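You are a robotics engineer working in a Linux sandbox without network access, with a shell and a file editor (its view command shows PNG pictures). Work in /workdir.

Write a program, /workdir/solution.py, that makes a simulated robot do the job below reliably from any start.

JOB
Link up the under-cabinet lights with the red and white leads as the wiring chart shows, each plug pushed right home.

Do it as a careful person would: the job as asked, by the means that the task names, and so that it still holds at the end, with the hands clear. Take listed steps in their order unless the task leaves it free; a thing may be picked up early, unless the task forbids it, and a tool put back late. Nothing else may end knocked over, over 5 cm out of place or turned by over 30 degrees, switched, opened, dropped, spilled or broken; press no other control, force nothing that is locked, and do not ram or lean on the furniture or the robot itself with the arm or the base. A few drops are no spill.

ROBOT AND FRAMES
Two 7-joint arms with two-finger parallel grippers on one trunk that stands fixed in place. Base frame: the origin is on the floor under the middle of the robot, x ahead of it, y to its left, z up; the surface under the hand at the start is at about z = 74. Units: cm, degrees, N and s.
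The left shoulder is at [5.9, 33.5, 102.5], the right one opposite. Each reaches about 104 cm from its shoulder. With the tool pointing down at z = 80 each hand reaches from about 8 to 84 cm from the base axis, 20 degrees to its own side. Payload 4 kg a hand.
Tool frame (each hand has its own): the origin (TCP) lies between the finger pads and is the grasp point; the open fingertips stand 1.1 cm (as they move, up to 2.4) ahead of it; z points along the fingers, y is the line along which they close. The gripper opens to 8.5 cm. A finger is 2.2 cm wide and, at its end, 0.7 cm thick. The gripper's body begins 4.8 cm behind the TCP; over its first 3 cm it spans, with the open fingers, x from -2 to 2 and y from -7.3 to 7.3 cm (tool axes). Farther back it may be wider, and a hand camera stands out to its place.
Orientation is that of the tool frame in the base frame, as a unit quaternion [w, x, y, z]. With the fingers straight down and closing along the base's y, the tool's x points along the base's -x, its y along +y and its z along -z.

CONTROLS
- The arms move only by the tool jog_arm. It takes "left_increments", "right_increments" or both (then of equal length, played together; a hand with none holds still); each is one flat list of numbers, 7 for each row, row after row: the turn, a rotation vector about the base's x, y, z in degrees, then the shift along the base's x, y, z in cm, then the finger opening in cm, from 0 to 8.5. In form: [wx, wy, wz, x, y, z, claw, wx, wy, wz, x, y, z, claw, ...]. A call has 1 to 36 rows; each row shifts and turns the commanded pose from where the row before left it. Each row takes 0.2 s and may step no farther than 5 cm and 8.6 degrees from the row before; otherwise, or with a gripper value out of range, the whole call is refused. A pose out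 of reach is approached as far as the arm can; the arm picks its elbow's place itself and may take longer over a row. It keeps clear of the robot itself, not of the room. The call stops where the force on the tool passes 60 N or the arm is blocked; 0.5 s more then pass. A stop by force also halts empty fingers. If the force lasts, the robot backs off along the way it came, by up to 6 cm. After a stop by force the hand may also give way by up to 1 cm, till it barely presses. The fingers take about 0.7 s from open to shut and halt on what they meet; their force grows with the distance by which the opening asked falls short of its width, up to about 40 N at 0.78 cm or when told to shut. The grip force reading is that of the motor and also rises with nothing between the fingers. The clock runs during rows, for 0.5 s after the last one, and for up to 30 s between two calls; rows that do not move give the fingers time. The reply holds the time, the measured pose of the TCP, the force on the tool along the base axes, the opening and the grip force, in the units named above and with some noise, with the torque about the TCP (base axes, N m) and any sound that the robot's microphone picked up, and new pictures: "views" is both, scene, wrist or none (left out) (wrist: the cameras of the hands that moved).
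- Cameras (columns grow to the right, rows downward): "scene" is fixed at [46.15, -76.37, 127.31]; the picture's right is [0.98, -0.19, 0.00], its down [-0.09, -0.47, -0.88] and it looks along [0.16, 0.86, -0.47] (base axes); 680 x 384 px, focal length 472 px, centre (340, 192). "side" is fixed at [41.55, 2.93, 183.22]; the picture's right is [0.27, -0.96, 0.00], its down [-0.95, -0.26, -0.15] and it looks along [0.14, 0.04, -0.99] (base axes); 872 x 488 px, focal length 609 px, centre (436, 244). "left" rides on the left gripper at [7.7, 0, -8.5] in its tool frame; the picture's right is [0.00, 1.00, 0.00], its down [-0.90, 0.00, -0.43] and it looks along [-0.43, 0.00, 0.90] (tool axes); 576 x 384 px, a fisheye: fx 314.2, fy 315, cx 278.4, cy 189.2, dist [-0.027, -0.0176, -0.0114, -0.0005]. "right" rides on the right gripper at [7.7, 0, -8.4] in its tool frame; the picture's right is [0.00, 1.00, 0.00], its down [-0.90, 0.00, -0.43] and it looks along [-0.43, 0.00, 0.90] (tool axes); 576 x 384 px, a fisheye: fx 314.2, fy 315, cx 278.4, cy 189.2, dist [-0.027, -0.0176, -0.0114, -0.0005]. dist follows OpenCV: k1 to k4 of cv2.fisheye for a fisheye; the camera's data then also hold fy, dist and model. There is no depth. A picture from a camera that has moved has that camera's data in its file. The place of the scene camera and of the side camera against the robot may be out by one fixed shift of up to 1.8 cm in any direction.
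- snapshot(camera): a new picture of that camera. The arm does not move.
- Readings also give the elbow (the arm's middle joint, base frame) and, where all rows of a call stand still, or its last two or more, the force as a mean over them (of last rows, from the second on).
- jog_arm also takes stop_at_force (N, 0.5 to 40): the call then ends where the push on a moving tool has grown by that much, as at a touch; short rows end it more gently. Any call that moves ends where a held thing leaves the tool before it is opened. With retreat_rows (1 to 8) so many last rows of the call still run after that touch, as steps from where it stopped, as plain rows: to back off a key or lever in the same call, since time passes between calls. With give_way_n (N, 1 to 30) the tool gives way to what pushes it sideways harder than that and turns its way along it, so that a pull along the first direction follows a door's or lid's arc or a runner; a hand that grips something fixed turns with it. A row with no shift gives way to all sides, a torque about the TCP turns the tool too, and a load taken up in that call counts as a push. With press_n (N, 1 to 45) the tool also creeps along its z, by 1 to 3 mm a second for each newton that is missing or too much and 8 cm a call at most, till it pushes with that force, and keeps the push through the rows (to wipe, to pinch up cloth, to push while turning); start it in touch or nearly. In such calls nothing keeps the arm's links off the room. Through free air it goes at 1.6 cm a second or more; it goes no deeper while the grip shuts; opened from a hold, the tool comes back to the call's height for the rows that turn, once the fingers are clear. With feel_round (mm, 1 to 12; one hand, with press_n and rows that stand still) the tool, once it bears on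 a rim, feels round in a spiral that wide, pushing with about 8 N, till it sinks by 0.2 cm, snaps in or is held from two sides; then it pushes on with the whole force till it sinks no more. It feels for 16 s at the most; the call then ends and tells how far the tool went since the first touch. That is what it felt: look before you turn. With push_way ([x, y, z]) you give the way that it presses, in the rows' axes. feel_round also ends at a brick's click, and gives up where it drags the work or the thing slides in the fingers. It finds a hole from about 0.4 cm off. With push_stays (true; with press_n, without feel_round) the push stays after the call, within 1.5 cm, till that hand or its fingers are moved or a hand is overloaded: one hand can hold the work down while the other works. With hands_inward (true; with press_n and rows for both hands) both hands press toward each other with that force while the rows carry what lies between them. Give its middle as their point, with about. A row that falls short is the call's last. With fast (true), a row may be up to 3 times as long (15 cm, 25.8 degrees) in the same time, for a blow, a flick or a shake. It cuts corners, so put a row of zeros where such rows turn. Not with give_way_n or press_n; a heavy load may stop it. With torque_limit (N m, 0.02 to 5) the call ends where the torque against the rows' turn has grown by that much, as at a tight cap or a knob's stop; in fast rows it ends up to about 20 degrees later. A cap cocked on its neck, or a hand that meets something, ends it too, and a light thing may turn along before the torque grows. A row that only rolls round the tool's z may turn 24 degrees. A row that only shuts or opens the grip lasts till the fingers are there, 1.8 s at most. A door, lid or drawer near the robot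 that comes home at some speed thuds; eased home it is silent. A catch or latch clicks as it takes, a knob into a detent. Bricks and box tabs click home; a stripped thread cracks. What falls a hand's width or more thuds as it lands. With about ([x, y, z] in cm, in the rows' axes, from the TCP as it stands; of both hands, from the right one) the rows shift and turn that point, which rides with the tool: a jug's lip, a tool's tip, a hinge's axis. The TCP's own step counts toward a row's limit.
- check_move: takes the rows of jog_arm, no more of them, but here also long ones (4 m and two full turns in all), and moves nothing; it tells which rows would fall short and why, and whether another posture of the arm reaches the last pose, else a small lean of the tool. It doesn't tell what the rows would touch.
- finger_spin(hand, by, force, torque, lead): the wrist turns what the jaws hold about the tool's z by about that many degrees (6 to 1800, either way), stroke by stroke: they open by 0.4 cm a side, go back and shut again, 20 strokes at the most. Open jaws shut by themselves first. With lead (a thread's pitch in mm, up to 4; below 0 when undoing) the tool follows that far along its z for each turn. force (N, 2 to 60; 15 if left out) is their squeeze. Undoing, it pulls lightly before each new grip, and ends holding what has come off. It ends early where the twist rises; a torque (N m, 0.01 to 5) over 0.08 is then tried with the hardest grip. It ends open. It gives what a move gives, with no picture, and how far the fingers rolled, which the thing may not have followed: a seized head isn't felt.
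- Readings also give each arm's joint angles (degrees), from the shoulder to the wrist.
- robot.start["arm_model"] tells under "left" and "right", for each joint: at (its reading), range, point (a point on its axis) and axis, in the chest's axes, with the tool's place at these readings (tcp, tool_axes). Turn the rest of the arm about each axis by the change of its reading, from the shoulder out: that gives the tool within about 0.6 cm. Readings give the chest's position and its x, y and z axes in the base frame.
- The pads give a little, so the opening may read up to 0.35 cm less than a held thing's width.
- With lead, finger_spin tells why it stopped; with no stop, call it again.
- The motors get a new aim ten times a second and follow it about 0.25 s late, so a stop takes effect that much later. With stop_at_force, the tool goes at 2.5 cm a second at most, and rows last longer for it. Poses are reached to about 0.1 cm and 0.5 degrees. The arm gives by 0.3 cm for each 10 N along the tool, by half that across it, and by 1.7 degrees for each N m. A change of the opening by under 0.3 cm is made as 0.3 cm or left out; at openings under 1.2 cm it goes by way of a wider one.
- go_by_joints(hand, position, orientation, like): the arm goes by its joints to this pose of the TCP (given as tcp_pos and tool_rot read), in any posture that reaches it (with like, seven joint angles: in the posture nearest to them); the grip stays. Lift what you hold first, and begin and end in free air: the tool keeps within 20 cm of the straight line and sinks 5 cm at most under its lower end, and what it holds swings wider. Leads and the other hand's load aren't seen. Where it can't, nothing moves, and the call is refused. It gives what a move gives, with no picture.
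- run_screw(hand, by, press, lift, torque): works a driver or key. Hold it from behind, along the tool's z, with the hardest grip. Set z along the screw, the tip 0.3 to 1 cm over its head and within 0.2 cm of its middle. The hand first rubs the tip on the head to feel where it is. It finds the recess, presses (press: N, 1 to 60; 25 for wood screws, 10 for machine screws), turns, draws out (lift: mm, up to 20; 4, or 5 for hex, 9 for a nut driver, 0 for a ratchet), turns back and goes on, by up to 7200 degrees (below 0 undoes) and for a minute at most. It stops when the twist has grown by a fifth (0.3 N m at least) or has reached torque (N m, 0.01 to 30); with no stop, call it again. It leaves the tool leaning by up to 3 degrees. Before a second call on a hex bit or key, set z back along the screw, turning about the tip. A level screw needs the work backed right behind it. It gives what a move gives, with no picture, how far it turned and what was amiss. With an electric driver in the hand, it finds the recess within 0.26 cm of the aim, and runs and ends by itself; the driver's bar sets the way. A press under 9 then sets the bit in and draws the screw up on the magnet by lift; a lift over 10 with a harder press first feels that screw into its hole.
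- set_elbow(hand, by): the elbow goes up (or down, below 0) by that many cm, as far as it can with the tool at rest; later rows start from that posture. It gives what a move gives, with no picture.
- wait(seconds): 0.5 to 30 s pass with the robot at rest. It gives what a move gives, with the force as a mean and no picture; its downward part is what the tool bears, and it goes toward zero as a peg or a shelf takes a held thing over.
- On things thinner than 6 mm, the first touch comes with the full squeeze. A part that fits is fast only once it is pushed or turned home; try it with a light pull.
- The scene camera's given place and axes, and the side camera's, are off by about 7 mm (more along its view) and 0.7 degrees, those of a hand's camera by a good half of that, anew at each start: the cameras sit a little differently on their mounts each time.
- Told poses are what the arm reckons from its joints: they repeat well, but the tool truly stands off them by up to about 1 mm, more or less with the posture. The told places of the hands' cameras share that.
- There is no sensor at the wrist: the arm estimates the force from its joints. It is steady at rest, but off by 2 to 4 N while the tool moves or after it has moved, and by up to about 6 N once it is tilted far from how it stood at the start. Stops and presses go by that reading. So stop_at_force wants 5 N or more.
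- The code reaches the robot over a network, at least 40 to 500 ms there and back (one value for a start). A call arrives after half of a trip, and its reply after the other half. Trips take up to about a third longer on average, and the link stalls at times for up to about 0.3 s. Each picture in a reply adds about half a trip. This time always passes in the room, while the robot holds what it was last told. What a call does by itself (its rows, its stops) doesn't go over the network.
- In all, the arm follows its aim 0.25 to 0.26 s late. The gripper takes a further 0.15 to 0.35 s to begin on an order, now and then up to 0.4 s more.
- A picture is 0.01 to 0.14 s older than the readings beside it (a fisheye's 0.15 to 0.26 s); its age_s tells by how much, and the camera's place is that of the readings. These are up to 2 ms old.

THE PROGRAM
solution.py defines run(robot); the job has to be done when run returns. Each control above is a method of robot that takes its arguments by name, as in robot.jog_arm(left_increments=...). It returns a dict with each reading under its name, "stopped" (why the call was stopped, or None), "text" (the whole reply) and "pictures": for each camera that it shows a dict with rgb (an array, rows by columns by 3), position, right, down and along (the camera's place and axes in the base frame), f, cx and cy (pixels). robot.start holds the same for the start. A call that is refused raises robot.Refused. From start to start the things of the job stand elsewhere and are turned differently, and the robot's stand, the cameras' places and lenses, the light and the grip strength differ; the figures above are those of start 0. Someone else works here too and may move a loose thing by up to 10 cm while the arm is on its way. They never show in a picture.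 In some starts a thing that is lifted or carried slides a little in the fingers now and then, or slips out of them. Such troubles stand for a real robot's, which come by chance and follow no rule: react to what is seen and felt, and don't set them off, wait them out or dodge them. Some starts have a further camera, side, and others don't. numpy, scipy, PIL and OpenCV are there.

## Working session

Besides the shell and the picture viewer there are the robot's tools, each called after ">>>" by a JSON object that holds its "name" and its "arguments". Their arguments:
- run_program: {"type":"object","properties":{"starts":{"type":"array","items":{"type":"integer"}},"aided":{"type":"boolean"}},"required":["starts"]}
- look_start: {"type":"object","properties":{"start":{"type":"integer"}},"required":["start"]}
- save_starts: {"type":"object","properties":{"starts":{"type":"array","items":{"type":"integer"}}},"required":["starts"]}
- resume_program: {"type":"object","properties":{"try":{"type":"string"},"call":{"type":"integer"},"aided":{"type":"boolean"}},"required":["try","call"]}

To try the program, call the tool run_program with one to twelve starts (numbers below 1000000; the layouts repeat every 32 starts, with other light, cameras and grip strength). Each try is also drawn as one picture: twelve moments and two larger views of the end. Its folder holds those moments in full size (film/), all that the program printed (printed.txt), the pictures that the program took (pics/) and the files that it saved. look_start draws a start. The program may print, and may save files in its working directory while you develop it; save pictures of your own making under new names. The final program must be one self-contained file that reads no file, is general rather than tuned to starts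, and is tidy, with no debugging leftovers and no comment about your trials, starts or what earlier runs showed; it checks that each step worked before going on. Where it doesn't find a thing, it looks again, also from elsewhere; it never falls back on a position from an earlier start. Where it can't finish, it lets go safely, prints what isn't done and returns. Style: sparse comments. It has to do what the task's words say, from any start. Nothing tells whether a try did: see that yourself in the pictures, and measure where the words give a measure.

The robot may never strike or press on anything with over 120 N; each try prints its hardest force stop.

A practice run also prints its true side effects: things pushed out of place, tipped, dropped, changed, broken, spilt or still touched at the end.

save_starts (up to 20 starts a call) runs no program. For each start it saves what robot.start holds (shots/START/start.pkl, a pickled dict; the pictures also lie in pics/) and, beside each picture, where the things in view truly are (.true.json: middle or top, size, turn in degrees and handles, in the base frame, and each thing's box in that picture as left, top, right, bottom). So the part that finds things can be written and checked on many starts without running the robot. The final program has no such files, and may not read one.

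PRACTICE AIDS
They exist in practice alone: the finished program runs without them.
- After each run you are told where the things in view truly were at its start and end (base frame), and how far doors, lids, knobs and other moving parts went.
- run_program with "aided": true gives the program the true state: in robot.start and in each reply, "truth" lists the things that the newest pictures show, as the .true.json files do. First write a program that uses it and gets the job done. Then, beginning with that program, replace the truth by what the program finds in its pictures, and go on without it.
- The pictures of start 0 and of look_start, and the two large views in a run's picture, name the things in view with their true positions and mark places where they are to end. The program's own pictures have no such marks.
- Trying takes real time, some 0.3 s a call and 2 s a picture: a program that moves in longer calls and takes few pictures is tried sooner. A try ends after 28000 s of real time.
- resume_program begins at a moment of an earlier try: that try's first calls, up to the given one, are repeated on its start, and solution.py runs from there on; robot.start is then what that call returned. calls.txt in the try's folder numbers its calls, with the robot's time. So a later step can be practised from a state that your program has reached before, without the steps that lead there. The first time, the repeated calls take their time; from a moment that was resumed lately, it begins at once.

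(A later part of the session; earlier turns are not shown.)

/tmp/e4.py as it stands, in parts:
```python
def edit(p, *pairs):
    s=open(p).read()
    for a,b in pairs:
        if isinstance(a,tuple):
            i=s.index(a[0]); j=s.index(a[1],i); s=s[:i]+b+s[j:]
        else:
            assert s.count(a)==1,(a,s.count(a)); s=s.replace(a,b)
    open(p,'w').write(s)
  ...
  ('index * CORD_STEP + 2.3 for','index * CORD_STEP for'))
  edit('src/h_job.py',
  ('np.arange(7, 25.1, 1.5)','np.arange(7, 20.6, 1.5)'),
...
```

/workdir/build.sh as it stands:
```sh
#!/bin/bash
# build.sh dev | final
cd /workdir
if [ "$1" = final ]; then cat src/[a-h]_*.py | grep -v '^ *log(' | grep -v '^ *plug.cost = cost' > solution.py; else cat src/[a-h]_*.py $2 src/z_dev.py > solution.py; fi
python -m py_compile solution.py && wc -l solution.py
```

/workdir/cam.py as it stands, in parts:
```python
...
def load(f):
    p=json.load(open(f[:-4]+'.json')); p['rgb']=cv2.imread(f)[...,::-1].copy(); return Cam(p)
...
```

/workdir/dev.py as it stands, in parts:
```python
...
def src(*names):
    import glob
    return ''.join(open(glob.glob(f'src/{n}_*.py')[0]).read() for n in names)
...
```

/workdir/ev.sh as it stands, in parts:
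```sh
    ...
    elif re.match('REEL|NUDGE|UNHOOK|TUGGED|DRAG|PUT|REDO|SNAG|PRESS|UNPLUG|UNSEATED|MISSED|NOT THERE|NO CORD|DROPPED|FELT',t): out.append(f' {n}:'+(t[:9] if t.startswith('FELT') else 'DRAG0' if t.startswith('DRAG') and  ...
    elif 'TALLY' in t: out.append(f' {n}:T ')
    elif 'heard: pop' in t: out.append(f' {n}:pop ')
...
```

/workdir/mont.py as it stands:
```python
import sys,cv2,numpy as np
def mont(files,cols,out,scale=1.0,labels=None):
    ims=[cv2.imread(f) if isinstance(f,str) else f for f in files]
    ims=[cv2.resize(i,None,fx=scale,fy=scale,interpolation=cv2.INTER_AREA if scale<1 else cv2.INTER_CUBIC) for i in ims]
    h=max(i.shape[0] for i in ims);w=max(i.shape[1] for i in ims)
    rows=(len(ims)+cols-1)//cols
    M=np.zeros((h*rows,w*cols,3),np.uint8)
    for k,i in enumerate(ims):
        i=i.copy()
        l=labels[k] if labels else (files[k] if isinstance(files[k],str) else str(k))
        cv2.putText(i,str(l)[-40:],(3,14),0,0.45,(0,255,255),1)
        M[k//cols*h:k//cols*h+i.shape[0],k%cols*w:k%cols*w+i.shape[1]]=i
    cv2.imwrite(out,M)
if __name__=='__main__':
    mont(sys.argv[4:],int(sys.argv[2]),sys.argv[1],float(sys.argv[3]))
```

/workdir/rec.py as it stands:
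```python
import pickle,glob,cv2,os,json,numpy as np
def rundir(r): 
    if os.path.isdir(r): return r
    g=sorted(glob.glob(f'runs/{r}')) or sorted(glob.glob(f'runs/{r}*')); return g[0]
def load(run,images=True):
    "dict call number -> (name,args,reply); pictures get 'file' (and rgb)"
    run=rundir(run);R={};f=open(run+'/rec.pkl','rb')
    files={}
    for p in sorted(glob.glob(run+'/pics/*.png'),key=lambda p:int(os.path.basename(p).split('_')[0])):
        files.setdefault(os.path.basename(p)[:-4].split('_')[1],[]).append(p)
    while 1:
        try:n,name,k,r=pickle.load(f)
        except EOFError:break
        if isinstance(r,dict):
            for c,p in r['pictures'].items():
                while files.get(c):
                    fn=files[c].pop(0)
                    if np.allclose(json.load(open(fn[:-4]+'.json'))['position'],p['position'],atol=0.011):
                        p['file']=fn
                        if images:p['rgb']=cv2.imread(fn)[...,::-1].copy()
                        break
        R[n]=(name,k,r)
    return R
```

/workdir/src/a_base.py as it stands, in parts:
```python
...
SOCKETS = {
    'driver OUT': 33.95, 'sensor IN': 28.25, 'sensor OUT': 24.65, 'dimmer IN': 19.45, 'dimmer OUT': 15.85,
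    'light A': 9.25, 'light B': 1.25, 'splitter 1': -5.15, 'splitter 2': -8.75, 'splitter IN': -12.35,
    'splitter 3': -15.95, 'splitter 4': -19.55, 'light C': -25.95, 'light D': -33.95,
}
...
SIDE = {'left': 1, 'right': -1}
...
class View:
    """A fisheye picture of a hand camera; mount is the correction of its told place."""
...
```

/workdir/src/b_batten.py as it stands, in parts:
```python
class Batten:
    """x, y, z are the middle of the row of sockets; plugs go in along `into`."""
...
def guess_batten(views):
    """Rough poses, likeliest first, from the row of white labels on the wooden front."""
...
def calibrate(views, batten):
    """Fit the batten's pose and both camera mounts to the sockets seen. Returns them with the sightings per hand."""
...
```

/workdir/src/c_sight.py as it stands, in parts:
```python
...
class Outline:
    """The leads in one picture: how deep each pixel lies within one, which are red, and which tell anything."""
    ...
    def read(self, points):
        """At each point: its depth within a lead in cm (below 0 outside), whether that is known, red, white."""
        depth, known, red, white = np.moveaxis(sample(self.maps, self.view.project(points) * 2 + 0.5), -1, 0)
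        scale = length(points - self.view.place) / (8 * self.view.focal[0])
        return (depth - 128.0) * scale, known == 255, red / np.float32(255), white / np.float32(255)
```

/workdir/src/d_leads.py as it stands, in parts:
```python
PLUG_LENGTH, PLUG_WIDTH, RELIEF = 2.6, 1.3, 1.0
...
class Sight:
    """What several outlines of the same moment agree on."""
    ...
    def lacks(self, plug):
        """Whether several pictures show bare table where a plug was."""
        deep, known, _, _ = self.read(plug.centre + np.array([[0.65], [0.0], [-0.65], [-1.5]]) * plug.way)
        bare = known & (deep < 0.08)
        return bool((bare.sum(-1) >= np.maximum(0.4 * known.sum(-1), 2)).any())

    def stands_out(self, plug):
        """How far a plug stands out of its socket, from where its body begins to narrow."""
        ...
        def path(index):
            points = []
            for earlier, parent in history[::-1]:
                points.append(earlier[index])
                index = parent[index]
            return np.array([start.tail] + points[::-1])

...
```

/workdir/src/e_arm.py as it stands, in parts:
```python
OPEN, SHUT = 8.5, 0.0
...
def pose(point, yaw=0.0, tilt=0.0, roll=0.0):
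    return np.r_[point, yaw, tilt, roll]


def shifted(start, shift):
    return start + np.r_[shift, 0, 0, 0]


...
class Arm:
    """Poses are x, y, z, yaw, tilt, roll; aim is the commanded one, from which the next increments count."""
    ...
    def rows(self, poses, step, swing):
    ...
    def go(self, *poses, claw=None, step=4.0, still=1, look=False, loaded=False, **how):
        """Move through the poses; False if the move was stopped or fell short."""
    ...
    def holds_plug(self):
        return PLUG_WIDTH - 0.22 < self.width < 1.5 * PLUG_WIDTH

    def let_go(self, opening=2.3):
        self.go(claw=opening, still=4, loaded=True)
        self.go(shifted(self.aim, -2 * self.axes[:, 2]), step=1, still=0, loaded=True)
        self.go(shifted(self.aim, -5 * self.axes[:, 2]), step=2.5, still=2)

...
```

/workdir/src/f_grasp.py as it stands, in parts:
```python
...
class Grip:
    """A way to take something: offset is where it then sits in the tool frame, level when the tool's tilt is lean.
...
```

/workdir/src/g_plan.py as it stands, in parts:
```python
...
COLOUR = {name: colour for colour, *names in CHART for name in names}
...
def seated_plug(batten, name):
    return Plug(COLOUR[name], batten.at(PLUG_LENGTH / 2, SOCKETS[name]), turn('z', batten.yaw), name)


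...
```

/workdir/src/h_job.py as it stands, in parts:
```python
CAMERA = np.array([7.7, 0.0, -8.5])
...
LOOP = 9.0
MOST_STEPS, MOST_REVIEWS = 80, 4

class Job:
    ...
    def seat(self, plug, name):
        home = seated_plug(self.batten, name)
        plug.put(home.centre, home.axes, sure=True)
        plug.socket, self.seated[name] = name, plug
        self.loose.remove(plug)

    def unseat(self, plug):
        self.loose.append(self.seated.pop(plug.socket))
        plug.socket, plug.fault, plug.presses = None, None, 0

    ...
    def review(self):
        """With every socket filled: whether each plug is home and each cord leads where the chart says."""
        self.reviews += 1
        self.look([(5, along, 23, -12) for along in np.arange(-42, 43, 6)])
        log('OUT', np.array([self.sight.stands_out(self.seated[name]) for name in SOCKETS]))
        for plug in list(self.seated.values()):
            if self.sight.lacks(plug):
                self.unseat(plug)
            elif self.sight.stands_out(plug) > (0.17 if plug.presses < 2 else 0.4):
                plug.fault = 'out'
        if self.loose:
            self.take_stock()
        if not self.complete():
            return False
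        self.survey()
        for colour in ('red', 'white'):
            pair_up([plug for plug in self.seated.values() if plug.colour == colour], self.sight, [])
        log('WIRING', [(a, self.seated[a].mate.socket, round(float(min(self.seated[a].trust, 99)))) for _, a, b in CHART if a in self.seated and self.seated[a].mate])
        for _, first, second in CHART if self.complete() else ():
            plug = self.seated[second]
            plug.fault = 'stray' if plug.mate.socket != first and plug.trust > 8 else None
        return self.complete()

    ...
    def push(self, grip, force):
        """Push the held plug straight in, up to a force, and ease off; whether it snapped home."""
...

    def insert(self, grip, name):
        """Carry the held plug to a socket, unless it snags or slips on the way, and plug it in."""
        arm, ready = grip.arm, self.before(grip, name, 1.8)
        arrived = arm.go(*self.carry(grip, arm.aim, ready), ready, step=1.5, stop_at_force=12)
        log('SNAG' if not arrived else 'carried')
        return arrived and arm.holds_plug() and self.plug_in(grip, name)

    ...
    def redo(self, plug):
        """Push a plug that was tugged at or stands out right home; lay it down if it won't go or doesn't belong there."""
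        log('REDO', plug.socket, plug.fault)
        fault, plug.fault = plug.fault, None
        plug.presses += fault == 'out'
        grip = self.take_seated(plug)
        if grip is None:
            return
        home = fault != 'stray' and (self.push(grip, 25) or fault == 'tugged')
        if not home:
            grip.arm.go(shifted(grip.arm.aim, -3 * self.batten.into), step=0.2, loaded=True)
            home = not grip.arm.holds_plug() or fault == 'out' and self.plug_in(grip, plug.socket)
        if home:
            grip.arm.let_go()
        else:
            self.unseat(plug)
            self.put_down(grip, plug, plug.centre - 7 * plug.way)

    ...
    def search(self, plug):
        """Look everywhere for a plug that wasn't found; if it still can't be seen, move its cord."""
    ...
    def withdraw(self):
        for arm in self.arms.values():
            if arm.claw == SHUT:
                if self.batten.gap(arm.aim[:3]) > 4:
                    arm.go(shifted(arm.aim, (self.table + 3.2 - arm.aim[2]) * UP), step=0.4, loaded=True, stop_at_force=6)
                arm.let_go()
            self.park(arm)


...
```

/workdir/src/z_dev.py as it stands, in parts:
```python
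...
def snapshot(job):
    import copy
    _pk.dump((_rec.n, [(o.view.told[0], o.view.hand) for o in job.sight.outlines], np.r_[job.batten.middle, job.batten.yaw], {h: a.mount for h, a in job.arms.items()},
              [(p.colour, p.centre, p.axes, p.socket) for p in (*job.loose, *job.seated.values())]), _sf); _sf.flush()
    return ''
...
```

```bash
cd /workdir; cat > fin.py <<'E'
"offline access to runs of the final build (pictures only)"
from dev import *
import os
G={'log':lambda *a:None}
exec(src(*'abcdefgh'),G); globals().update({k:v for k,v in G.items() if k not in('log',)})
def pictures(run):
    out={}
    for f in glob.glob(f'runs/{run}/pics/*.json'):
        n,h=os.path.basename(f)[:-5].split('_')
        if h in SIDE and int(n)>0: out[int(n)]=(h,f)
    return dict(sorted(out.items()))
def view(P,n,mounts=None):
    h,f=P[n]; p=json.load(open(f)); p['rgb']=cv2.imread(f[:-5]+'.png')[...,::-1].copy()
    return View(p,h,mounts[h] if mounts else np.zeros(6))
def calib(P):
    ns=list(P); gs=guess_batten([view(P,n) for n in ns[:2]]); vs=[view(P,n) for n in ns[2:16]]
    for g in gs:
        b,m,c=calibrate(vs,g)
        if min(c.values())>=18: return b,m
def outline(P,n,b,m,opening=8.5):
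    v=view(P,n,m); place,(r,d,a)=v.told
    T=np.array([[0,1,0],[-0.903,0,-0.43],[-0.43,0,0.903]]); axes=np.array([r,d,a]).T@T
    return Outline(v,b,place-axes@CAMERA,axes,opening)
E
cat > t27.py <<'E'
from fin import *
P=pictures('025_start153'); b,m=calib(P); print(b.middle,b.yaw)
for ns in ([232,234,235,236,237,238,239,240,241,242,243,244],[245,247,248,249,250],[264,265,266,267,268],[282,283,284,285,286,288,289],[292,293,294,295,296],[310,311,312,313],[328,329,330,331,332],[373,374,376,377],[402,403,404,405,406],[485,486,488,489,490,491,492,493,494,478,479,480,481,482,483],[511,512,513,514,516,517,518,519,520]):
    S=Sight([outline(P,n,b,m) for n in ns],b)
    print(ns[0],[round(float(S.stands_out(seated_plug(b,k))),2) for k in SOCKETS])
E
python t27.py
```

```text
[72.60109803  0.62465861 78.14750874] 0.18457536405262703
232 [0.07, 0.05, 0.1, 0.07, 0.05, 0.07, 0.07, 0.1, 0.15, 0.07, 0.17, 1.57, 1.57, 1.57]
245 [0.22, -0.08, -0.08, -0.08, -0.08, -0.05, -0.0, 0.27, 0.3, 0.25, 0.27, 1.57, 1.57, 1.57]
264 [-0.13, -0.13, -0.1, -0.13, 0.05, -0.0, -0.0, -0.0, 0.02, 1.57, 1.57, 1.57, 1.57, 1.57]
282 [0.1, 0.07, 0.12, 0.15, 0.17, 0.05, 0.2, 0.1, 1.57, 1.57, 1.57, 1.57, 1.57, 1.57]
292 [-0.13, -0.15, -0.13, -0.08, 0.1, -0.08, 0.02, -0.05, 0.05, 1.57, 1.57, 1.57, 1.57, 1.57]
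310 [-0.05, -0.08, -0.03, -0.03, 0.12, 0.12, 0.17, 1.57, 1.57, 1.57, 1.57, 1.57, 1.57, 1.57]
328 [0.07, 0.1, 0.1, 0.1, 0.15, 0.22, 0.1, 1.57, 1.57, 1.57, 1.57, 1.57, 1.57, 1.57]
373 [1.57, 1.57, 1.57, 1.57, 0.25, 0.1, 0.12, 0.15, 0.15, 0.12, 0.17, 0.15, 0.15, 0.17]
402 [1.57, 1.57, 1.57, 1.35, 1.25, 0.05, 0.02, 0.15, 0.12, 0.1, -0.0, 0.02, 0.87, 1.27]
485 [-0.05, -0.05, -0.08, -0.03, 0.07, -0.1, 0.05, -0.08, -0.08, -0.0, -0.0, -0.08, -0.08, -0.03]
511 [0.07, 0.1, 0.12, 0.07, 0.12, 0.07, 0.12, 0.07, 0.02, 0.2, 0.15, 0.1, 1.57, 1.57]
```

```bash
cd /workdir; P=runs/025_start153/pics; python mont.py v/a.png 3 1.0 $P/214_left.png $P/238_left.png $P/241_left.png $P/248_left.png $P/252_left.png $P/265_left.png $P/270_left.png $P/283_left.png $P/296_left.png
```

```text
(no output)
```

View /workdir/v/a.png

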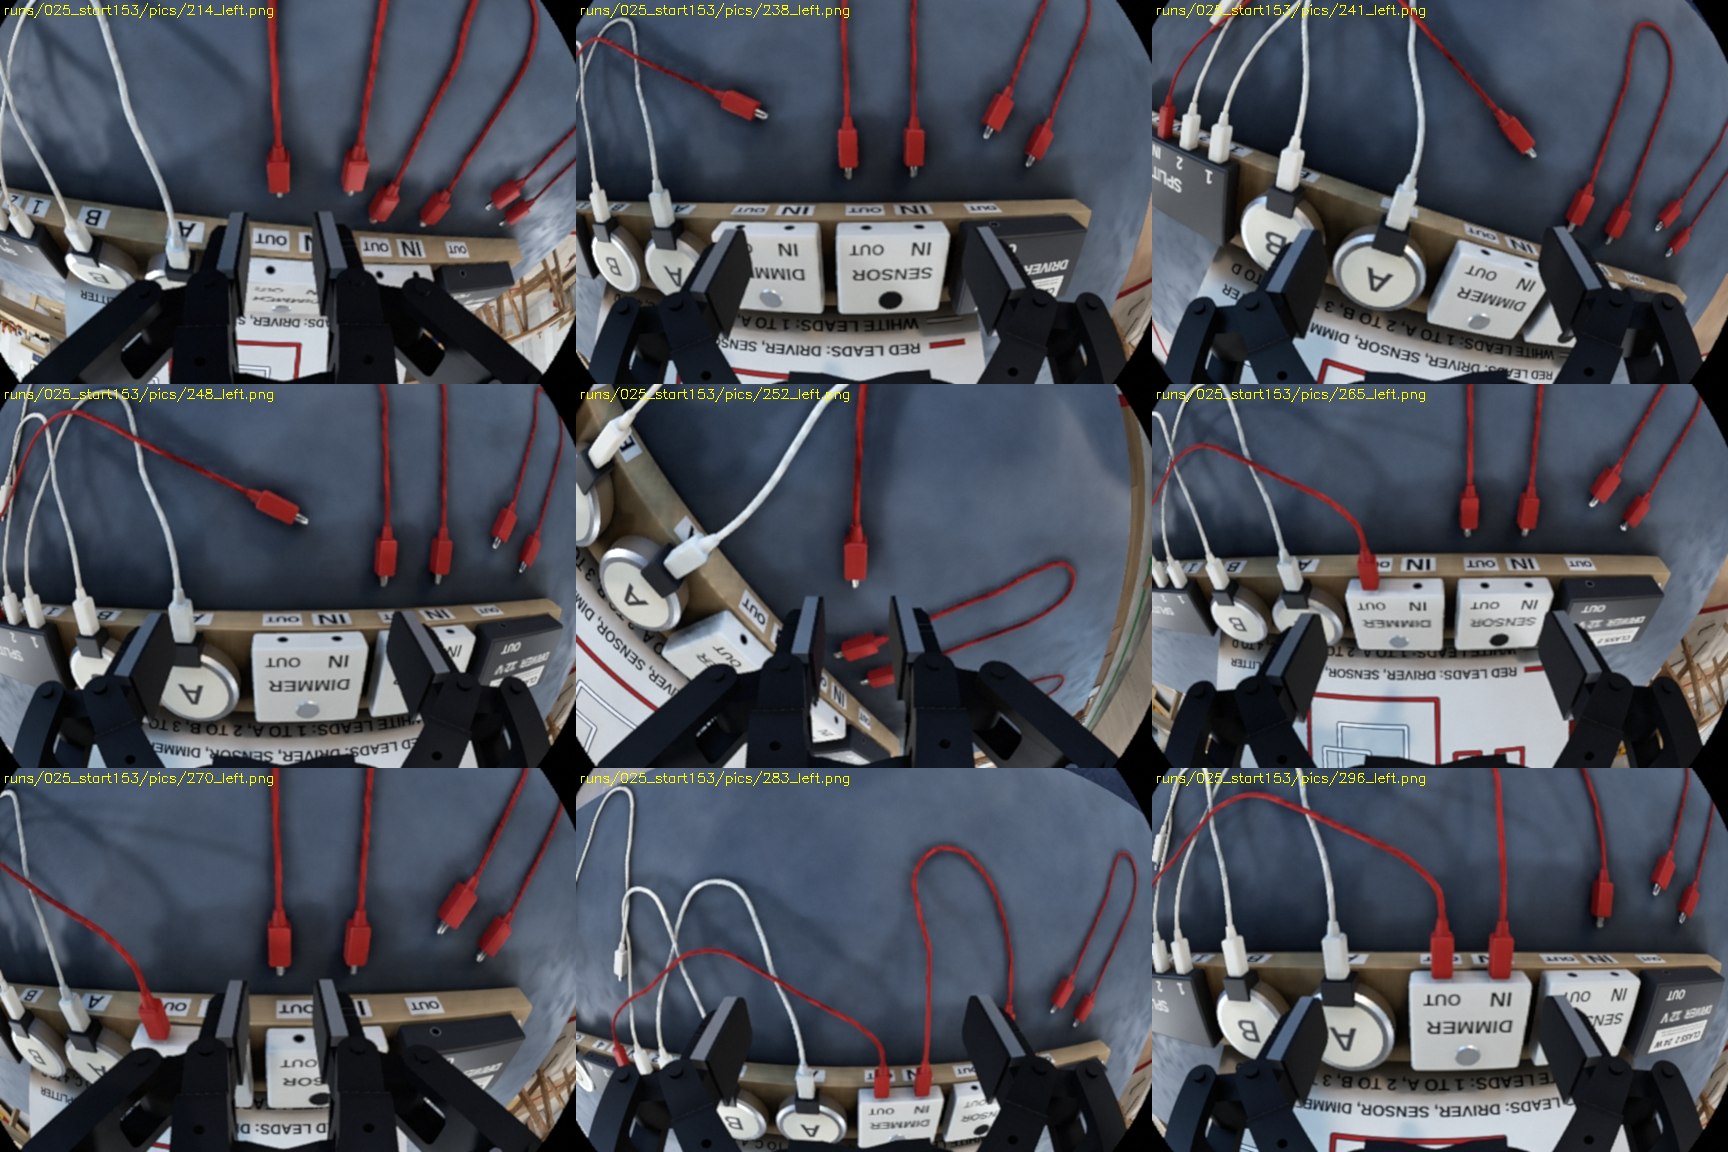

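```bash
cd /workdir; cat > t28.py <<'E'
import glob,re,numpy as np,pickle
from fin import SOCKETS
names=list(SOCKETS); rows=[]
num=lambda s:np.array(eval(s))
for d in sorted(glob.glob('runs/01[58]_start*')+glob.glob('runs/02[04]_start*')):
    L=open(d+'/log.txt').read().split('\n')
    O=[num(l.split('OUT ')[1]) for l in L if re.match(r'\[\d+ \d+\] OUT \[',l)]
    if not O or d.endswith('86'): continue
    O=O[0]; t=np.array(list(SOCKETS.values()))
    res=np.array([O[i]-np.median(np.delete(O,i)[np.argsort(np.abs(np.delete(t,i)-t[i]))[:4]]) for i in range(14)])
    redo=any('REDO' in l for l in L)
    for i,l in enumerate(L):
        m=re.match(r'\[(\d+) \d+\] SEATED (.*) True',l)
        if not m: continue
        gos=[x for x in L[i-9:i] if ' go [' in x]; pushes=[x for x in L[i-12:i] if 'pushed' in x]
        f=lambda x:(num(re.search(r'off (\[.*?\])',x)[1]),num(re.search(r' F (\[.*?\])',x)[1]))
        (o1,F1),(o2,F2)=f(gos[-4]),f(gos[-3])
        rows.append((d[5:],m[2],int(m[1]),res[names.index(m[2])],redo,[p.split('pushed ')[1] for p in pushes],F1,F2,o2,'stopped' in gos[-4],gos[-4].split()[2]))
pickle.dump(rows,open('v/rows.pkl','wb'))
r=np.array([x[3] for x in rows]); print(len(r),np.percentile(r,[1,5,25,50,75,95,99]).round(2))
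for k in names: 
    v=np.array([x[3] for x in rows if x[1]==k]); print(k,round(v.mean(),3),round(v.std(),3),end=' | ')
print()
for x in sorted(rows,key=lambda x:-x[3])[:14]: print(x[0],x[1],x[2],round(x[3],2),'redo' if x[4] else '',x[5],x[6],x[7],x[8][:3],x[9])
F=np.array([x[6] for x in rows]);F2=np.array([x[7] for x in rows]);o=np.array([x[8] for x in rows])
dF=F-F2
print('dFx',np.percentile(dF[:,0],[0,1,5,25,50,75,95,99,100]).round(1)); print('move x at release',np.percentile(o[:,0],[0,1,5,25,50,75,95,99,100]).round(2))
for nm,v in (('dFx',dF[:,0]),('|dFy|',abs(dF[:,1])),('dFz',dF[:,2]),('ox',o[:,0]),('|oy|',abs(o[:,1])),('oz',o[:,2]),('tilt',o[:,4])): print(nm,round(np.corrcoef(v,np.clip(r,-.2,.3))[0,1],2),end='  ')
E
python t28.py
```

```text
546 [-0.1  -0.06 -0.02  0.    0.02  0.06  0.1 ]
driver OUT 0.026 0.03 | sensor IN 0.014 0.02 | sensor OUT 0.0 0.02 | dimmer IN -0.0 0.021 | dimmer OUT -0.011 0.019 | light A -0.043 0.122 | light B -0.024 0.118 | splitter 1 -0.022 0.033 | splitter 2 -0.008 0.037 | splitter IN 0.054 0.032 | splitter 3 -0.002 0.031 | splitter 4 -0.013 0.03 | light C -0.002 0.033 | light D -0.047 0.144 | 
018_start73 splitter IN 366 0.16  ['18 -0.12', '30 -0.1'] [-3.4 -2.6  2.1] [ 0.1 -0.2  0.6] [-0.01  0.    0.  ] True
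015_start53 light B 202 0.12  ['18 -0.09', '30 -0.08'] [-5.6 -1.4 -1.1] [-0.7 -1.  -0.2] [ 0.05 -0.02  0.07] True
020_start84 driver OUT 212 0.11 redo ['18 0.53', '30 0.12'] [-2.9 -0.4 -1.6] [ 1.5 -2.3 -2.7] [ 0.02 -0.06  0.03] True
018_start78 light B 314 0.11  ['18 -0.02', '30 -0.02'] [-2.6 -1.2 -0.4] [ 1.7  0.6 -0.5] [ 0.05 -0.03  0.12] True
015_start55 light A 150 0.1  ['18 0.08', '30 0.08'] [-4.  -0.2 -0.2] [-0.5  0.8 -0.5] [ 0.   -0.01 -0.01] True
024_start150 splitter IN 161 0.1  ['18 0.44', '30 -0.09'] [-1.8  1.4 -0.2] [-0.7  1.3 -0.7] [ 0.04 -0.06 -0.05] True
024_start317 splitter 4 339 0.1  ['18 0.46', '30 0.0'] [-3.6 -2.4 -3. ] [-0.4 -1.8 -3.1] [0.03 0.13 0.09] True
015_start51 splitter 1 320 0.1  ['18 0.38', '30 -0.02'] [-2.9 -0.8  0.3] [ 1.2 -0.9  0.6] [ 0.06 -0.06  0.08] True
020_start113 splitter IN 623 0.09  ['18 0.06', '30 0.05'] [-5.1  0.4 -0.3] [-0.6 -0.2  1.7] [ 0.07 -0.06  0.1 ] True
020_start96 splitter 2 503 0.09  ['18 -0.11', '30 -0.11'] [-3.5 -0.4  0.3] [1.8 1.7 0.5] [ 0.08 -0.05  0.1 ] True
024_start331 light C 397 0.09  ['18 0.01', '30 0.01'] [-2.  -1.3  0.1] [ 1.4 -1.1 -0.4] [0.03 0.   0.08] True
020_start83 splitter 2 295 0.08 redo ['18 -0.1', '30 -0.12'] [-3.7  3.   0.6] [-0.4  1.7  0.5] [-0.01  0.   -0.01] True
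020_start90 driver OUT 87 0.08  ['18 0.58', '30 0.1'] [-4.7  0.7  2.7] [-0.3  0.5  1.5] [0.   0.01 0.  ] True
024_start150 light C 281 0.08  ['18 -0.0', '30 -0.01'] [-3.9  0.6  2.9] [-1.3  0.4  0.3] [0.07 0.02 0.06] True
dFx [-6.9 -5.3 -4.8 -4.  -3.3 -2.2 -0.7  0.1  0.7]
move x at release [-0.12 -0.03 -0.01  0.    0.04  0.07  0.1   0.12  0.14]
dFx -0.05  |dFy| -0.1  dFz -0.06  ox 0.04  |oy| 0.0  oz 0.04  tilt 0.04  
```

```bash
cd /workdir; sed -n 207,222p runs/025_start153/calls.txt | tr '\n' ';'; cat > /tmp/extra.py <<'E'

def show(robot, tag):
    r = robot.snapshot(camera='scene')
    near = [(t['centre'], t['yaw'], t['tilt']) for t in r.get('truth', {}).get('things', r.get('truth')) if 'plug' in t['name'] and abs(t['centre'][1] - 16.4) < 1] if isinstance(r.get('truth'), dict) else [(t['centre'], t['yaw'], t['tilt']) for t in r['truth'] if 'plug' in t['name'] and abs(t['centre'][1] - 16.4) < 1]
    print(tag, near)
def run(robot):
    print([l for l in robot.start['text'].splitlines() if not l.startswith(('right', 'chest', 'left_joint', 'left_elbow'))][:12])
    import pickle
    robot.start = {**pickle.load(open('/workdir/shots/25/start.pkl', 'rb')), **robot.start}
    arm = Arm(robot, 'left'); arm.claw = SHUT
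    show(robot, 'held')
    arm.go(claw=2.3, still=4, loaded=True); print(arm.pose.round(2), arm.force); show(robot, 'opened')
    arm.go(shifted(arm.aim, -2 * arm.axes[:, 2]), step=1, still=0, loaded=True)
    arm.go(shifted(arm.aim, -5 * arm.axes[:, 2]), step=2.5, still=2); print(arm.pose.round(2), arm.force); show(robot, 'left')
    robot.wait(seconds=30); show(robot, 'later')
E
./build.sh dev /tmp/extra.py
```

```text
207 565.7 s jog_arm;208 568.2 s jog_arm;209 569.0 s check_move;210 573.0 s jog_arm;211 574.0 s jog_arm;212 577.2 s jog_arm;213 579.2 s jog_arm;214 586.2 s jog_arm;215 587.6 s jog_arm;216 591.2 s jog_arm;217 594.6 s jog_arm;218 596.8 s jog_arm;219 598.0 s jog_arm;220 599.6 s jog_arm;221 602.0 s jog_arm;222 604.7 s jog_arm;1469 solution.py
```

>>> {"name": "resume_program", "arguments": {"try": "025_start153", "call": 217, "aided": true}}

```text
start 153: the program ran to its end; ended at 630 s after 8 calls; force stops 0; side effects: none; picture: runs/026_start153/film.png
truly, at the start (base frame, cm): link lead middle [56.3, 42.4, 74.2]; barrel plug middle [67.2, 39.7, 74.6], turned -116.0 degrees; barrel plug middle [65.0, 35.4, 74.6], turned -116.0 degrees; link lead middle [57.0, 26.2, 74.2]; barrel plug middle [67.9, 28.8, 74.6], turned -89.0 degrees; barrel plug middle [68.0, 24.0, 74.6], turned -89.0 degrees; link lead middle [54.9, 16.1, 74.2]; barrel plug middle [65.1, 20.6, 74.6], turned -79.0 degrees; barrel plug middle [66.1, 15.9, 74.6], turned -79.0 degrees; link lead middle [51.0, -0.4, 74.2]; barrel plug middle [61.2, 4.3, 74.6], turned -78.0 degrees; barrel plug middle [62.2, -0.4, 74.6], turned -78.0 degrees; link lead middle [55.4, -13.8, 74.3]; barrel plug middle [65.4, -9.0, 74.6], turned -77.0 degrees; barrel plug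 middle [66.6, -13.6, 74.6], turned -77.0 degrees; link lead middle [46.5, -20.0, 74.2]
truly, at the end (base frame, cm): link lead middle [56.3, 42.4, 74.2]; barrel plug middle [67.2, 39.7, 74.6], turned -116.0 degrees; barrel plug middle [65.0, 35.4, 74.6], turned -116.0 degrees; link lead middle [57.0, 26.2, 74.2]; barrel plug middle [67.9, 28.8, 74.6], turned -89.0 degrees; barrel plug middle [68.0, 24.0, 74.6], turned -89.0 degrees; link lead middle [63.6, 2.3, 77.1]; barrel plug middle [71.3, 16.4, 78.2], turned -90.0 degrees; barrel plug middle [71.4, -11.8, 78.1], turned -90.0 degrees; link lead middle [61.1, 2.5, 76.0]; barrel plug middle [71.4, 9.8, 78.1], turned -90.0 degrees; barrel plug middle [71.4, -4.6, 78.1], turned -90.0 degrees; link lead middle [61.1, -4.7, 75.9]; barrel plug middle [71.4, 1.8, 78.1], turned -89.0 degrees; barrel plug middle [71.4, -8.2, 78.1], turned -90.0 degrees; link lead middle [49.6, -12.1, 74.2]
['time: 594.6', 'left_tcp_pos: [70.64, 16.39, 80.4]', 'left_tool_rot: [0.052, -0.002, 0.999, 0.004]', 'left_ft_force: [-2.7, 0.4, 1.9]', 'left_wrist_torque: [-0.09, 0.05, -0.16]', 'left_gripper_width: 1.27', 'left_grip_force: 36.0', "left joints allow a turn about the tool's z of: [40.0, -360.0]", 'heard: snap', "stopped in row 14 (left hand): the force on the tool changed by as much as was asked; the commanded pose now lies on the row's line, as far along as the tool got"]
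held [([71.3, 16.4, 78.2], -90.0, 85)]
[70.64 16.39 80.39  0.25  5.96  0.45] [0.  0.2 0.6]
opened [([71.3, 16.4, 78.2], -90.0, 86)]
[ 6.991e+01  1.648e+01  8.722e+01  3.400e-01  7.110e+00 -2.000e-02] [0.4 1.4 0.3]
left [([71.3, 16.4, 78.2], -90.0, 86)]
later [([71.3, 16.4, 78.2], -90.0, 86)]
```

```bash
cd /workdir; cat > /tmp/extra.py <<'E'

def show(robot, tag, arm):
    r = robot.snapshot(camera='scene')
    T = r['truth']['things'] if isinstance(r['truth'], dict) else r['truth']
    near = [(t['centre'], t['yaw'], t['tilt']) for t in T if 'plug' in t['name'] and abs(t['centre'][1] - 16.4) < 1]
    print(tag, near, 'tcp', [round(float(v), 2) for v in arm.pose[[0, 2, 4]]], 'F', arm.force.tolist(), 'w', arm.width, arm.reply['left_grip_force'], arm.sounds, 'stop' if arm.reply['stopped'] else ''); arm.sounds = ''
def run(robot):
    import pickle
    robot.start = {**pickle.load(open('/workdir/shots/25/start.pkl', 'rb')), **robot.start}
    arm = Arm(robot, 'left'); X = np.array([1.0, 0, 0])
    arm.go(claw=2.3, still=4, loaded=True); at = arm.aim.copy(); show(robot, 'opened', arm)
    for claw, force in ((0, 25), (1.15, 25), (1.15, 35)):
        arm.go(at, still=2); arm.go(claw=claw, still=5, loaded=True); show(robot, f'grip {claw}', arm)
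        arm.go(shifted(arm.aim, 0.09 * force * X), step=0.15, still=2, loaded=True, stop_at_force=force); show(robot, f'push {force}', arm)
        arm.go(claw=2.3, still=4, loaded=True); show(robot, 'opened', arm)
    arm.go(at, still=2); arm.go(claw=0, still=5, loaded=True)
    for k in range(10):
        arm.go(shifted(arm.aim, -0.1 * X), still=2, loaded=True); show(robot, f'pull {k}', arm)
    for k in range(18):
        arm.go(shifted(arm.aim, 0.1 * X), still=2, loaded=True); show(robot, f'in {k}', arm)
    arm.go(at, still=2, loaded=True); arm.let_go(); show(robot, 'left', arm)
E
./build.sh dev /tmp/extra.py
```

```text
1475 solution.py
```

>>> {"name": "resume_program", "arguments": {"try": "025_start153", "call": 217, "aided": true}}

```text
start 153: the program ran to its end; ended at 670 s after 86 calls; force stops 0; side effects: none; picture: runs/027_start153/film.png
truly, at the start (base frame, cm): link lead middle [56.3, 42.4, 74.2]; barrel plug middle [67.2, 39.7, 74.6], turned -116.0 degrees; barrel plug middle [65.0, 35.4, 74.6], turned -116.0 degrees; link lead middle [57.0, 26.2, 74.2]; barrel plug middle [67.9, 28.8, 74.6], turned -89.0 degrees; barrel plug middle [68.0, 24.0, 74.6], turned -89.0 degrees; link lead middle [54.9, 16.1, 74.2]; barrel plug middle [65.1, 20.6, 74.6], turned -79.0 degrees; barrel plug middle [66.1, 15.9, 74.6], turned -79.0 degrees; link lead middle [51.0, -0.4, 74.2]; barrel plug middle [61.2, 4.3, 74.6], turned -78.0 degrees; barrel plug middle [62.2, -0.4, 74.6], turned -78.0 degrees; link lead middle [55.4, -13.8, 74.3]; barrel plug middle [65.4, -9.0, 74.6], turned -77.0 degrees; barrel plug middle [66.6, -13.6, 74.6], turned -77.0 degrees; link lead middle [46.5, -20.0, 74.2]
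truly, at the end (base frame, cm): link lead middle [56.3, 42.4, 74.2]; barrel plug middle [67.2, 39.7, 74.6], turned -116.0 degrees; barrel plug middle [65.0, 35.4, 74.6], turned -116.0 degrees; link lead middle [57.0, 26.2, 74.2]; barrel plug middle [67.9, 28.8, 74.6], turned -89.0 degrees; barrel plug middle [68.0, 24.0, 74.6], turned -89.0 degrees; link lead middle [63.7, 2.4, 77.0]; barrel plug middle [71.4, 16.4, 78.1], turned -90.0 degrees; barrel plug middle [71.4, -11.8, 78.1], turned -90.0 degrees; link lead middle [61.1, 2.5, 76.0]; barrel plug middle [71.4, 9.8, 78.1], turned -90.0 degrees; barrel plug middle [71.4, -4.6, 78.1], turned -90.0 degrees; link lead middle [61.1, -4.7, 75.9]; barrel plug middle [71.4, 1.8, 78.1], turned -89.0 degrees; barrel plug middle [71.4, -8.2, 78.1], turned -90.0 degrees; link lead middle [49.6, -12.1, 74.2]
 80.37, 6.54] F [7.3, -0.4, -0.1] w 1.27 35.4  
pull 4 [([71.4, 16.4, 78.1], -89.0, 90)] tcp [70.55, 80.37, 6.77] F [10.0, -1.0, -0.3] w 1.27 35.7  
pull 5 [([71.4, 16.4, 78.1], -90.0, 90)] tcp [70.54, 80.36, 6.88] F [11.8, -2.0, -0.2] w 1.27 35.8  
pull 6 [([71.4, 16.4, 78.1], -89.0, 91)] tcp [70.54, 80.36, 7.0] F [13.3, -1.8, -0.2] w 1.27 36.1  
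pull 7 [([71.3, 16.4, 78.1], -90.0, 91)] tcp [70.43, 80.36, 7.0] F [15.0, -2.6, -0.2] w 1.27 35.6  
pull 8 [([71.2, 16.4, 78.1], -90.0, 91)] tcp [70.34, 80.36, 7.0] F [14.6, -2.4, -0.2] w 1.27 36.0  
pull 9 [([71.1, 16.4, 78.1], -90.0, 91)] tcp [70.28, 80.35, 7.11] F [13.8, -1.2, 0.0] w 1.27 35.4  
in 0 [([71.1, 16.4, 78.1], -90.0, 91)] tcp [70.28, 80.36, 7.0] F [12.8, -1.0, -0.2] w 1.27 35.4  
in 1 [([71.1, 16.4, 78.1], -90.0, 90)] tcp [70.28, 80.37, 6.77] F [9.8, -0.4, -0.1] w 1.27 35.8  
in 2 [([71.1, 16.4, 78.1], -90.0, 90)] tcp [70.29, 80.37, 6.65] F [8.5, -0.7, 0.0] w 1.27 35.5  
in 3 [([71.1, 16.4, 78.1], -90.0, 90)] tcp [70.29, 80.38, 6.54] F [5.1, -0.1, 0.0] w 1.27 35.5  
in 4 [([71.1, 16.4, 78.1], -89.0, 90)] tcp [70.3, 80.39, 6.42] F [3.4, 0.9, 0.0] w 1.27 35.9  
in 5 [([71.1, 16.4, 78.1], -90.0, 90)] tcp [70.3, 80.39, 6.31] F [2.4, 0.6, 0.1] w 1.27 36.3  
in 6 [([71.1, 16.4, 78.1], -90.0, 90)] tcp [70.31, 80.4, 6.19] F [0.3, 0.5, 0.6] w 1.27 35.7  
in 7 [([71.1, 16.4, 78.1], -90.0, 90)] tcp [70.31, 80.4, 5.96] F [-2.2, -0.3, 0.9] w 1.27 36.0  
in 8 [([71.1, 16.4, 78.1], -90.0, 89)] tcp [70.31, 80.41, 5.85] F [-3.9, 0.3, 1.4] w 1.27 36.0  
in 9 [([71.1, 16.4, 78.1], -90.0, 89)] tcp [70.31, 80.42, 5.73] F [-7.1, 1.1, 2.3] w 1.27 35.9  
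in 10 [([71.1, 16.4, 78.1], -90.0, 89)] tcp [70.32, 80.42, 5.73] F [-9.3, 1.1, 4.1] w 1.27 35.7  
in 11 [([71.1, 16.4, 78.1], -90.0, 89)] tcp [70.33, 80.43, 5.5] F [-11.7, 1.8, 5.5] w 1.27 36.3  
in 12 [([71.1, 16.4, 78.1], -90.0, 89)] tcp [70.33, 80.42, 5.5] F [-11.8, 1.6, 5.7] w 1.27 36.3  
in 13 [([71.1, 16.4, 78.1], -90.0, 89)] tcp [70.36, 80.43, 5.39] F [-13.6, 1.9, 5.7] w 1.27 35.6  
in 14 [([71.3, 16.4, 78.1], -90.0, 89)] tcp [70.52, 80.4, 5.39] F [-12.7, 1.2, 5.4] w 1.27 35.8  
in 15 [([71.3, 16.4, 78.1], -90.0, 89)] tcp [70.53, 80.41, 5.28] F [-13.9, 1.6, 5.8] w 1.27 35.7  
in 16 [([71.4, 16.4, 78.1], -90.0, 89)] tcp [70.59, 80.43, 5.27] F [-16.3, 1.6, 6.6] w 1.27 35.7  
in 17 [([71.4, 16.4, 78.1], -90.0, 89)] tcp [70.59, 80.43, 5.16] F [-17.7, 1.9, 6.8] w 1.27 36.1  
left [([71.4, 16.4, 78.1], -90.0, 89)] tcp [70.0, 87.37, 5.62] F [1.6, -0.5, -0.4] w 2.28 0.0
```

```bash
cd /workdir; head -14 runs/027_start153/printed.txt | cut -c1-170; cp old/final_a.py solution.py
```

```text
opened [([71.3, 16.4, 78.2], -90.0, 86)] tcp [70.64, 80.39, 5.96] F [-0.1, 0.0, -0.5] w 2.28 0.1  
grip 0 [([71.3, 16.4, 78.2], -90.0, 86)] tcp [70.64, 80.4, 6.07] F [-0.1, 0.0, -0.4] w 1.27 35.4  
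push 25 [([71.3, 16.4, 78.2], -90.0, 87)] tcp [70.73, 80.36, 6.42] F [-2.8, 0.9, 3.6] w 1.27 35.1  stop
opened [([71.3, 16.4, 78.2], -90.0, 88)] tcp [70.8, 80.28, 7.11] F [0.3, 0.6, -0.1] w 2.28 0.0  
grip 1.15 [([71.3, 16.4, 78.2], -90.0, 87)] tcp [70.71, 80.34, 6.19] F [-0.8, 0.5, 0.5] w 1.32 20.9  
push 25 [([71.4, 16.4, 78.1], -90.0, 90)] tcp [70.99, 80.19, 4.59] F [0.1, 0.4, 1.0] w 1.27 20.5  stop
opened [([71.4, 16.4, 78.1], -90.0, 90)] tcp [71.0, 80.2, 4.59] F [0.3, 0.8, 0.9] w 2.33 0.0  
grip 1.15 [([71.4, 16.4, 78.1], -90.0, 90)] tcp [70.59, 80.36, 5.96] F [1.1, 0.6, 0.3] w 1.32 17.1  
push 35 [([71.4, 16.4, 78.1], -90.0, 89)] tcp [71.43, 80.22, 2.52] F [-30.9, 2.3, 8.0] w 1.27 17.5  
opened [([71.4, 16.4, 78.1], -90.0, 90)] tcp [71.44, 80.09, 2.64] F [-31.7, 0.9, 6.5] w 2.4 0.1  
pull 0 [([71.4, 16.4, 78.1], -90.0, 90)] tcp [70.57, 80.38, 6.31] F [3.4, -0.3, -0.3] w 1.27 35.8  
pull 1 [([71.4, 16.4, 78.1], -90.0, 90)] tcp [70.57, 80.39, 6.31] F [3.2, -0.3, -0.3] w 1.27 35.4  
pull 2 [([71.4, 16.4, 78.1], -90.0, 90)] tcp [70.56, 80.38, 6.54] F [6.0, -0.8, -0.3] w 1.27 35.8  
pull 3 [([71.4, 16.4, 78.1], -89.0, 90)] tcp [70.55, 80.37, 6.54] F [7.3, -0.4, -0.1] w 1.27 35.4  
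```

```bash
cd /workdir; cat > t29.py <<'E'
import glob,re,numpy as np
from fin import SOCKETS,COLOUR
t=np.array(list(SOCKETS.values())); red=np.array([COLOUR[k]=='red' for k in SOCKETS]); A=[];D=[]
for d in sorted(glob.glob('runs/01[58]_start*')+glob.glob('runs/02[04]_start*')):
    O=[np.array(eval(l.split('OUT ')[1])) for l in open(d+'/log.txt') if re.match(r'\[\d+ \d+\] OUT \[',l)]
    if O and not d.endswith('86'): A.append(O[0]);D.append(d[5:])
A.append(np.array([-0.05,-0.05,-0.08,-0.03,0.07,-0.1,0.05,-0.08,-0.08,-0.0,-0.0,-0.08,-0.08,-0.03]));D.append('025_153')
for off in (0,0.03,0.05,0.07):
  for name,f in (('5 nearest',lambda O:np.array([O[i]-np.median(O[np.argsort(np.abs(t-t[i]))[:5]]) for i in range(14)])),('4 others',lambda O:np.array([O[i]-np.median(O[np.argsort(np.abs(t-t[i]))[1:5]]) for i in range(14)])),('6 others',lambda O:np.array([O[i]-np.median(O[np.argsort(np.abs(t-t[i]))[1:7]]) for i in range(14)]))):
    R=np.array([f(O-off*red) for O in A]); r=R[:-1][np.abs(R[:-1])<0.3]
    print(off,name,'sd',r.std().round(3),'>.06',(r>.06).sum(),'>.07',(r>.07).sum(),'>.08',(r>.08).sum(),'| 51:',R[D.index('015_start51'),7].round(2),'153:',R[-1,4].round(2))
E
python t29.py
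```

```text
0 5 nearest sd 0.03 >.06 23 >.07 14 >.08 6 | 51: 0.07 153: 0.12
0 4 others sd 0.037 >.06 35 >.07 22 >.08 15 | 51: 0.1 153: 0.14
0 6 others sd 0.039 >.06 46 >.07 24 >.08 15 | 51: 0.08 153: 0.12
0.03 5 nearest sd 0.027 >.06 16 >.07 12 >.08 6 | 51: 0.1 153: 0.12
0.03 4 others sd 0.034 >.06 25 >.07 15 >.08 13 | 51: 0.11 153: 0.13
0.03 6 others sd 0.036 >.06 32 >.07 20 >.08 13 | 51: 0.1 153: 0.12
0.05 5 nearest sd 0.027 >.06 17 >.07 13 >.08 8 | 51: 0.12 153: 0.12
0.05 4 others sd 0.033 >.06 22 >.07 16 >.08 14 | 51: 0.12 153: 0.12
0.05 6 others sd 0.035 >.06 27 >.07 20 >.08 15 | 51: 0.11 153: 0.12
0.07 5 nearest sd 0.027 >.06 18 >.07 13 >.08 10 | 51: 0.12 153: 0.1
0.07 4 others sd 0.033 >.06 30 >.07 18 >.08 15 | 51: 0.12 153: 0.11
0.07 6 others sd 0.036 >.06 33 >.07 20 >.08 16 | 51: 0.11 153: 0.11
```

```bash
cd /workdir; cp -r src old/src025; python - <<'E'
import sys; sys.path.insert(0,'/tmp')
from e4 import edit
edit('src/h_job.py',
("MOST_STEPS, MOST_REVIEWS = 80, 4","MOST_STEPS, MOST_REVIEWS = 80, 5"),
("""        for plug in list(self.seated.values()):
            if self.sight.lacks(plug):
                self.unseat(plug)
            elif self.sight.stands_out(plug) > (0.17 if plug.presses < 2 else 0.4):
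                plug.fault = 'out'
""","""        # A red plug shows a little larger than a white one, and plugs side by side share the cameras' error.
        outs = {name: self.sight.stands_out(plug) - 0.04 * (plug.colour == 'red') for name, plug in self.seated.items()}
        for name, plug in list(self.seated.items()):
            nearest = sorted(SOCKETS, key=lambda other: abs(SOCKETS[other] - SOCKETS[name]))[:5]
            if self.sight.lacks(plug):
                self.unseat(plug)
            elif outs[name] > (0.15 if plug.presses < 2 else 0.4):
                plug.fault = 'out'
            elif outs[name] > np.median([outs[other] for other in nearest]) + 0.065 and not plug.presses and self.reviews < 3:
                plug.fault = 'proud'
"""),
("""    def insert(self, grip, name):""","""    def settle(self, grip):
        \"\"\"Push once more with a light grip, in which a plug that went in cocked comes flat against its socket; let go.\"\"\"
        if grip.arm.holds_plug():
            grip.arm.go(claw=grip.arm.width - 0.12, still=4, loaded=True)
            self.push(grip, 24)
        grip.arm.let_go()

    def insert(self, grip, name):"""),
("plug.presses += fault == 'out'","plug.presses += fault in ('out', 'proud')"),
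("(self.push(grip, 25) or fault == 'tugged')","(self.push(grip, 30) or fault != 'out')"),
("""        if home:
            grip.arm.let_go()
""","""        if home:
            self.settle(grip)
"""),
("""                grip.arm.let_go()
                self.seat(plug, name)""","""                self.settle(grip)
                self.seat(plug, name)"""),
("            if arm.claw == SHUT:","            if arm.claw < PLUG_WIDTH:"))
E
cat > /tmp/extra.py <<'E'

def show(robot, tag, arm):
    r = robot.snapshot(camera='scene')
    T = r['truth']['things'] if isinstance(r['truth'], dict) else r['truth']
    near = [(t['centre'], t['yaw'], t['tilt']) for t in T if 'plug' in t['name'] and abs(t['centre'][1] - 16.4) < 1]
    print(tag, near, 'tcp', [round(float(v), 2) for v in arm.pose[[0, 2, 4]]], 'F', arm.force.tolist(), 'w', arm.width, arm.reply['left_grip_force'], arm.sounds, 'stop' if arm.reply['stopped'] else ''); arm.sounds = ''
def run(robot):
    import pickle
    robot.start = {**pickle.load(open('/workdir/shots/25/start.pkl', 'rb')), **robot.start}
    job = Job(robot); job.batten = Batten(72.601, 0.6247, 78.1475, 0.1846); job.table = job.batten.table
    arm = job.arms['left']; arm.claw = SHUT
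    grip = Grip(arm, arm.pose, 2.3, 0, np.array([71.3, 16.4, 78.15]), 6)
    go = arm.go
    def told(*a, **k):
        r = go(*a, **k); show(robot, str(k)[:24], arm); return r
    arm.go = told
    job.settle(grip)
E
./build.sh dev /tmp/extra.py
```

```text
1483 solution.py
```

>>> {"name": "resume_program", "arguments": {"try": "025_start153", "call": 217, "aided": true}}

```text
start 153: the program ran to its end; ended at 605 s after 10 calls; force stops 0; side effects: none; picture: runs/028_start153/film.png
truly, at the start (base frame, cm): link lead middle [56.3, 42.4, 74.2]; barrel plug middle [67.2, 39.7, 74.6], turned -116.0 degrees; barrel plug middle [65.0, 35.4, 74.6], turned -116.0 degrees; link lead middle [57.0, 26.2, 74.2]; barrel plug middle [67.9, 28.8, 74.6], turned -89.0 degrees; barrel plug middle [68.0, 24.0, 74.6], turned -89.0 degrees; link lead middle [54.9, 16.1, 74.2]; barrel plug middle [65.1, 20.6, 74.6], turned -79.0 degrees; barrel plug middle [66.1, 15.9, 74.6], turned -79.0 degrees; link lead middle [51.0, -0.4, 74.2]; barrel plug middle [61.2, 4.3, 74.6], turned -78.0 degrees; barrel plug middle [62.2, -0.4, 74.6], turned -78.0 degrees; link lead middle [55.4, -13.8, 74.3]; barrel plug middle [65.4, -9.0, 74.6], turned -77.0 degrees; barrel plug middle [66.6, -13.6, 74.6], turned -77.0 degrees; link lead middle [46.5, -20.0, 74.2]
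truly, at the end (base frame, cm): link lead middle [56.3, 42.4, 74.2]; barrel plug middle [67.2, 39.7, 74.6], turned -116.0 degrees; barrel plug middle [65.0, 35.4, 74.6], turned -116.0 degrees; link lead middle [57.0, 26.2, 74.2]; barrel plug middle [67.9, 28.8, 74.6], turned -89.0 degrees; barrel plug middle [68.0, 24.0, 74.6], turned -89.0 degrees; link lead middle [63.7, 2.3, 77.0]; barrel plug middle [71.4, 16.4, 78.1], turned -90.0 degrees; barrel plug middle [71.4, -11.8, 78.1], turned -90.0 degrees; link lead middle [61.1, 2.5, 76.0]; barrel plug middle [71.4, 9.8, 78.1], turned -90.0 degrees; barrel plug middle [71.4, -4.6, 78.1], turned -90.0 degrees; link lead middle [61.1, -4.7, 75.9]; barrel plug middle [71.4, 1.8, 78.1], turned -89.0 degrees; barrel plug middle [71.4, -8.2, 78.1], turned -90.0 degrees; link lead middle [49.6, -12.1, 74.2]
{'claw': 1.15, 'still':  [([71.3, 16.4, 78.2], -90.0, 87)] tcp [70.66, 80.42, 6.19] F [-0.2, 0.7, -0.2] w 1.32 21.5  
{'step': 0.15, 'still':  [([71.4, 16.4, 78.1], -90.0, 90)] tcp [71.01, 80.25, 5.04] F [1.4, 0.4, 0.1] w 1.27 20.8  stop
{'claw': 2.3, 'still': 4 [([71.4, 16.4, 78.1], -90.0, 90)] tcp [71.01, 80.25, 5.04] F [0.9, 0.7, 0.0] w 2.33 0.1  
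{'step': 1, 'still': 0,  [([71.4, 16.4, 78.1], -90.0, 90)] tcp [70.86, 82.23, 5.04] F [0.5, 1.3, -0.5] w 2.33 0.1  
{'step': 2.5, 'still': 2 [([71.4, 16.4, 78.1], -90.0, 90)] tcp [70.4, 87.15, 5.04] F [1.4, 0.4, 0.2] w 2.33 0.0
```

```bash
cd /workdir; ./build.sh dev; sed -i "s/elif 'TALLY' in t/elif 'TALLY' in t/" ev.sh
```

```text
1466 solution.py
```

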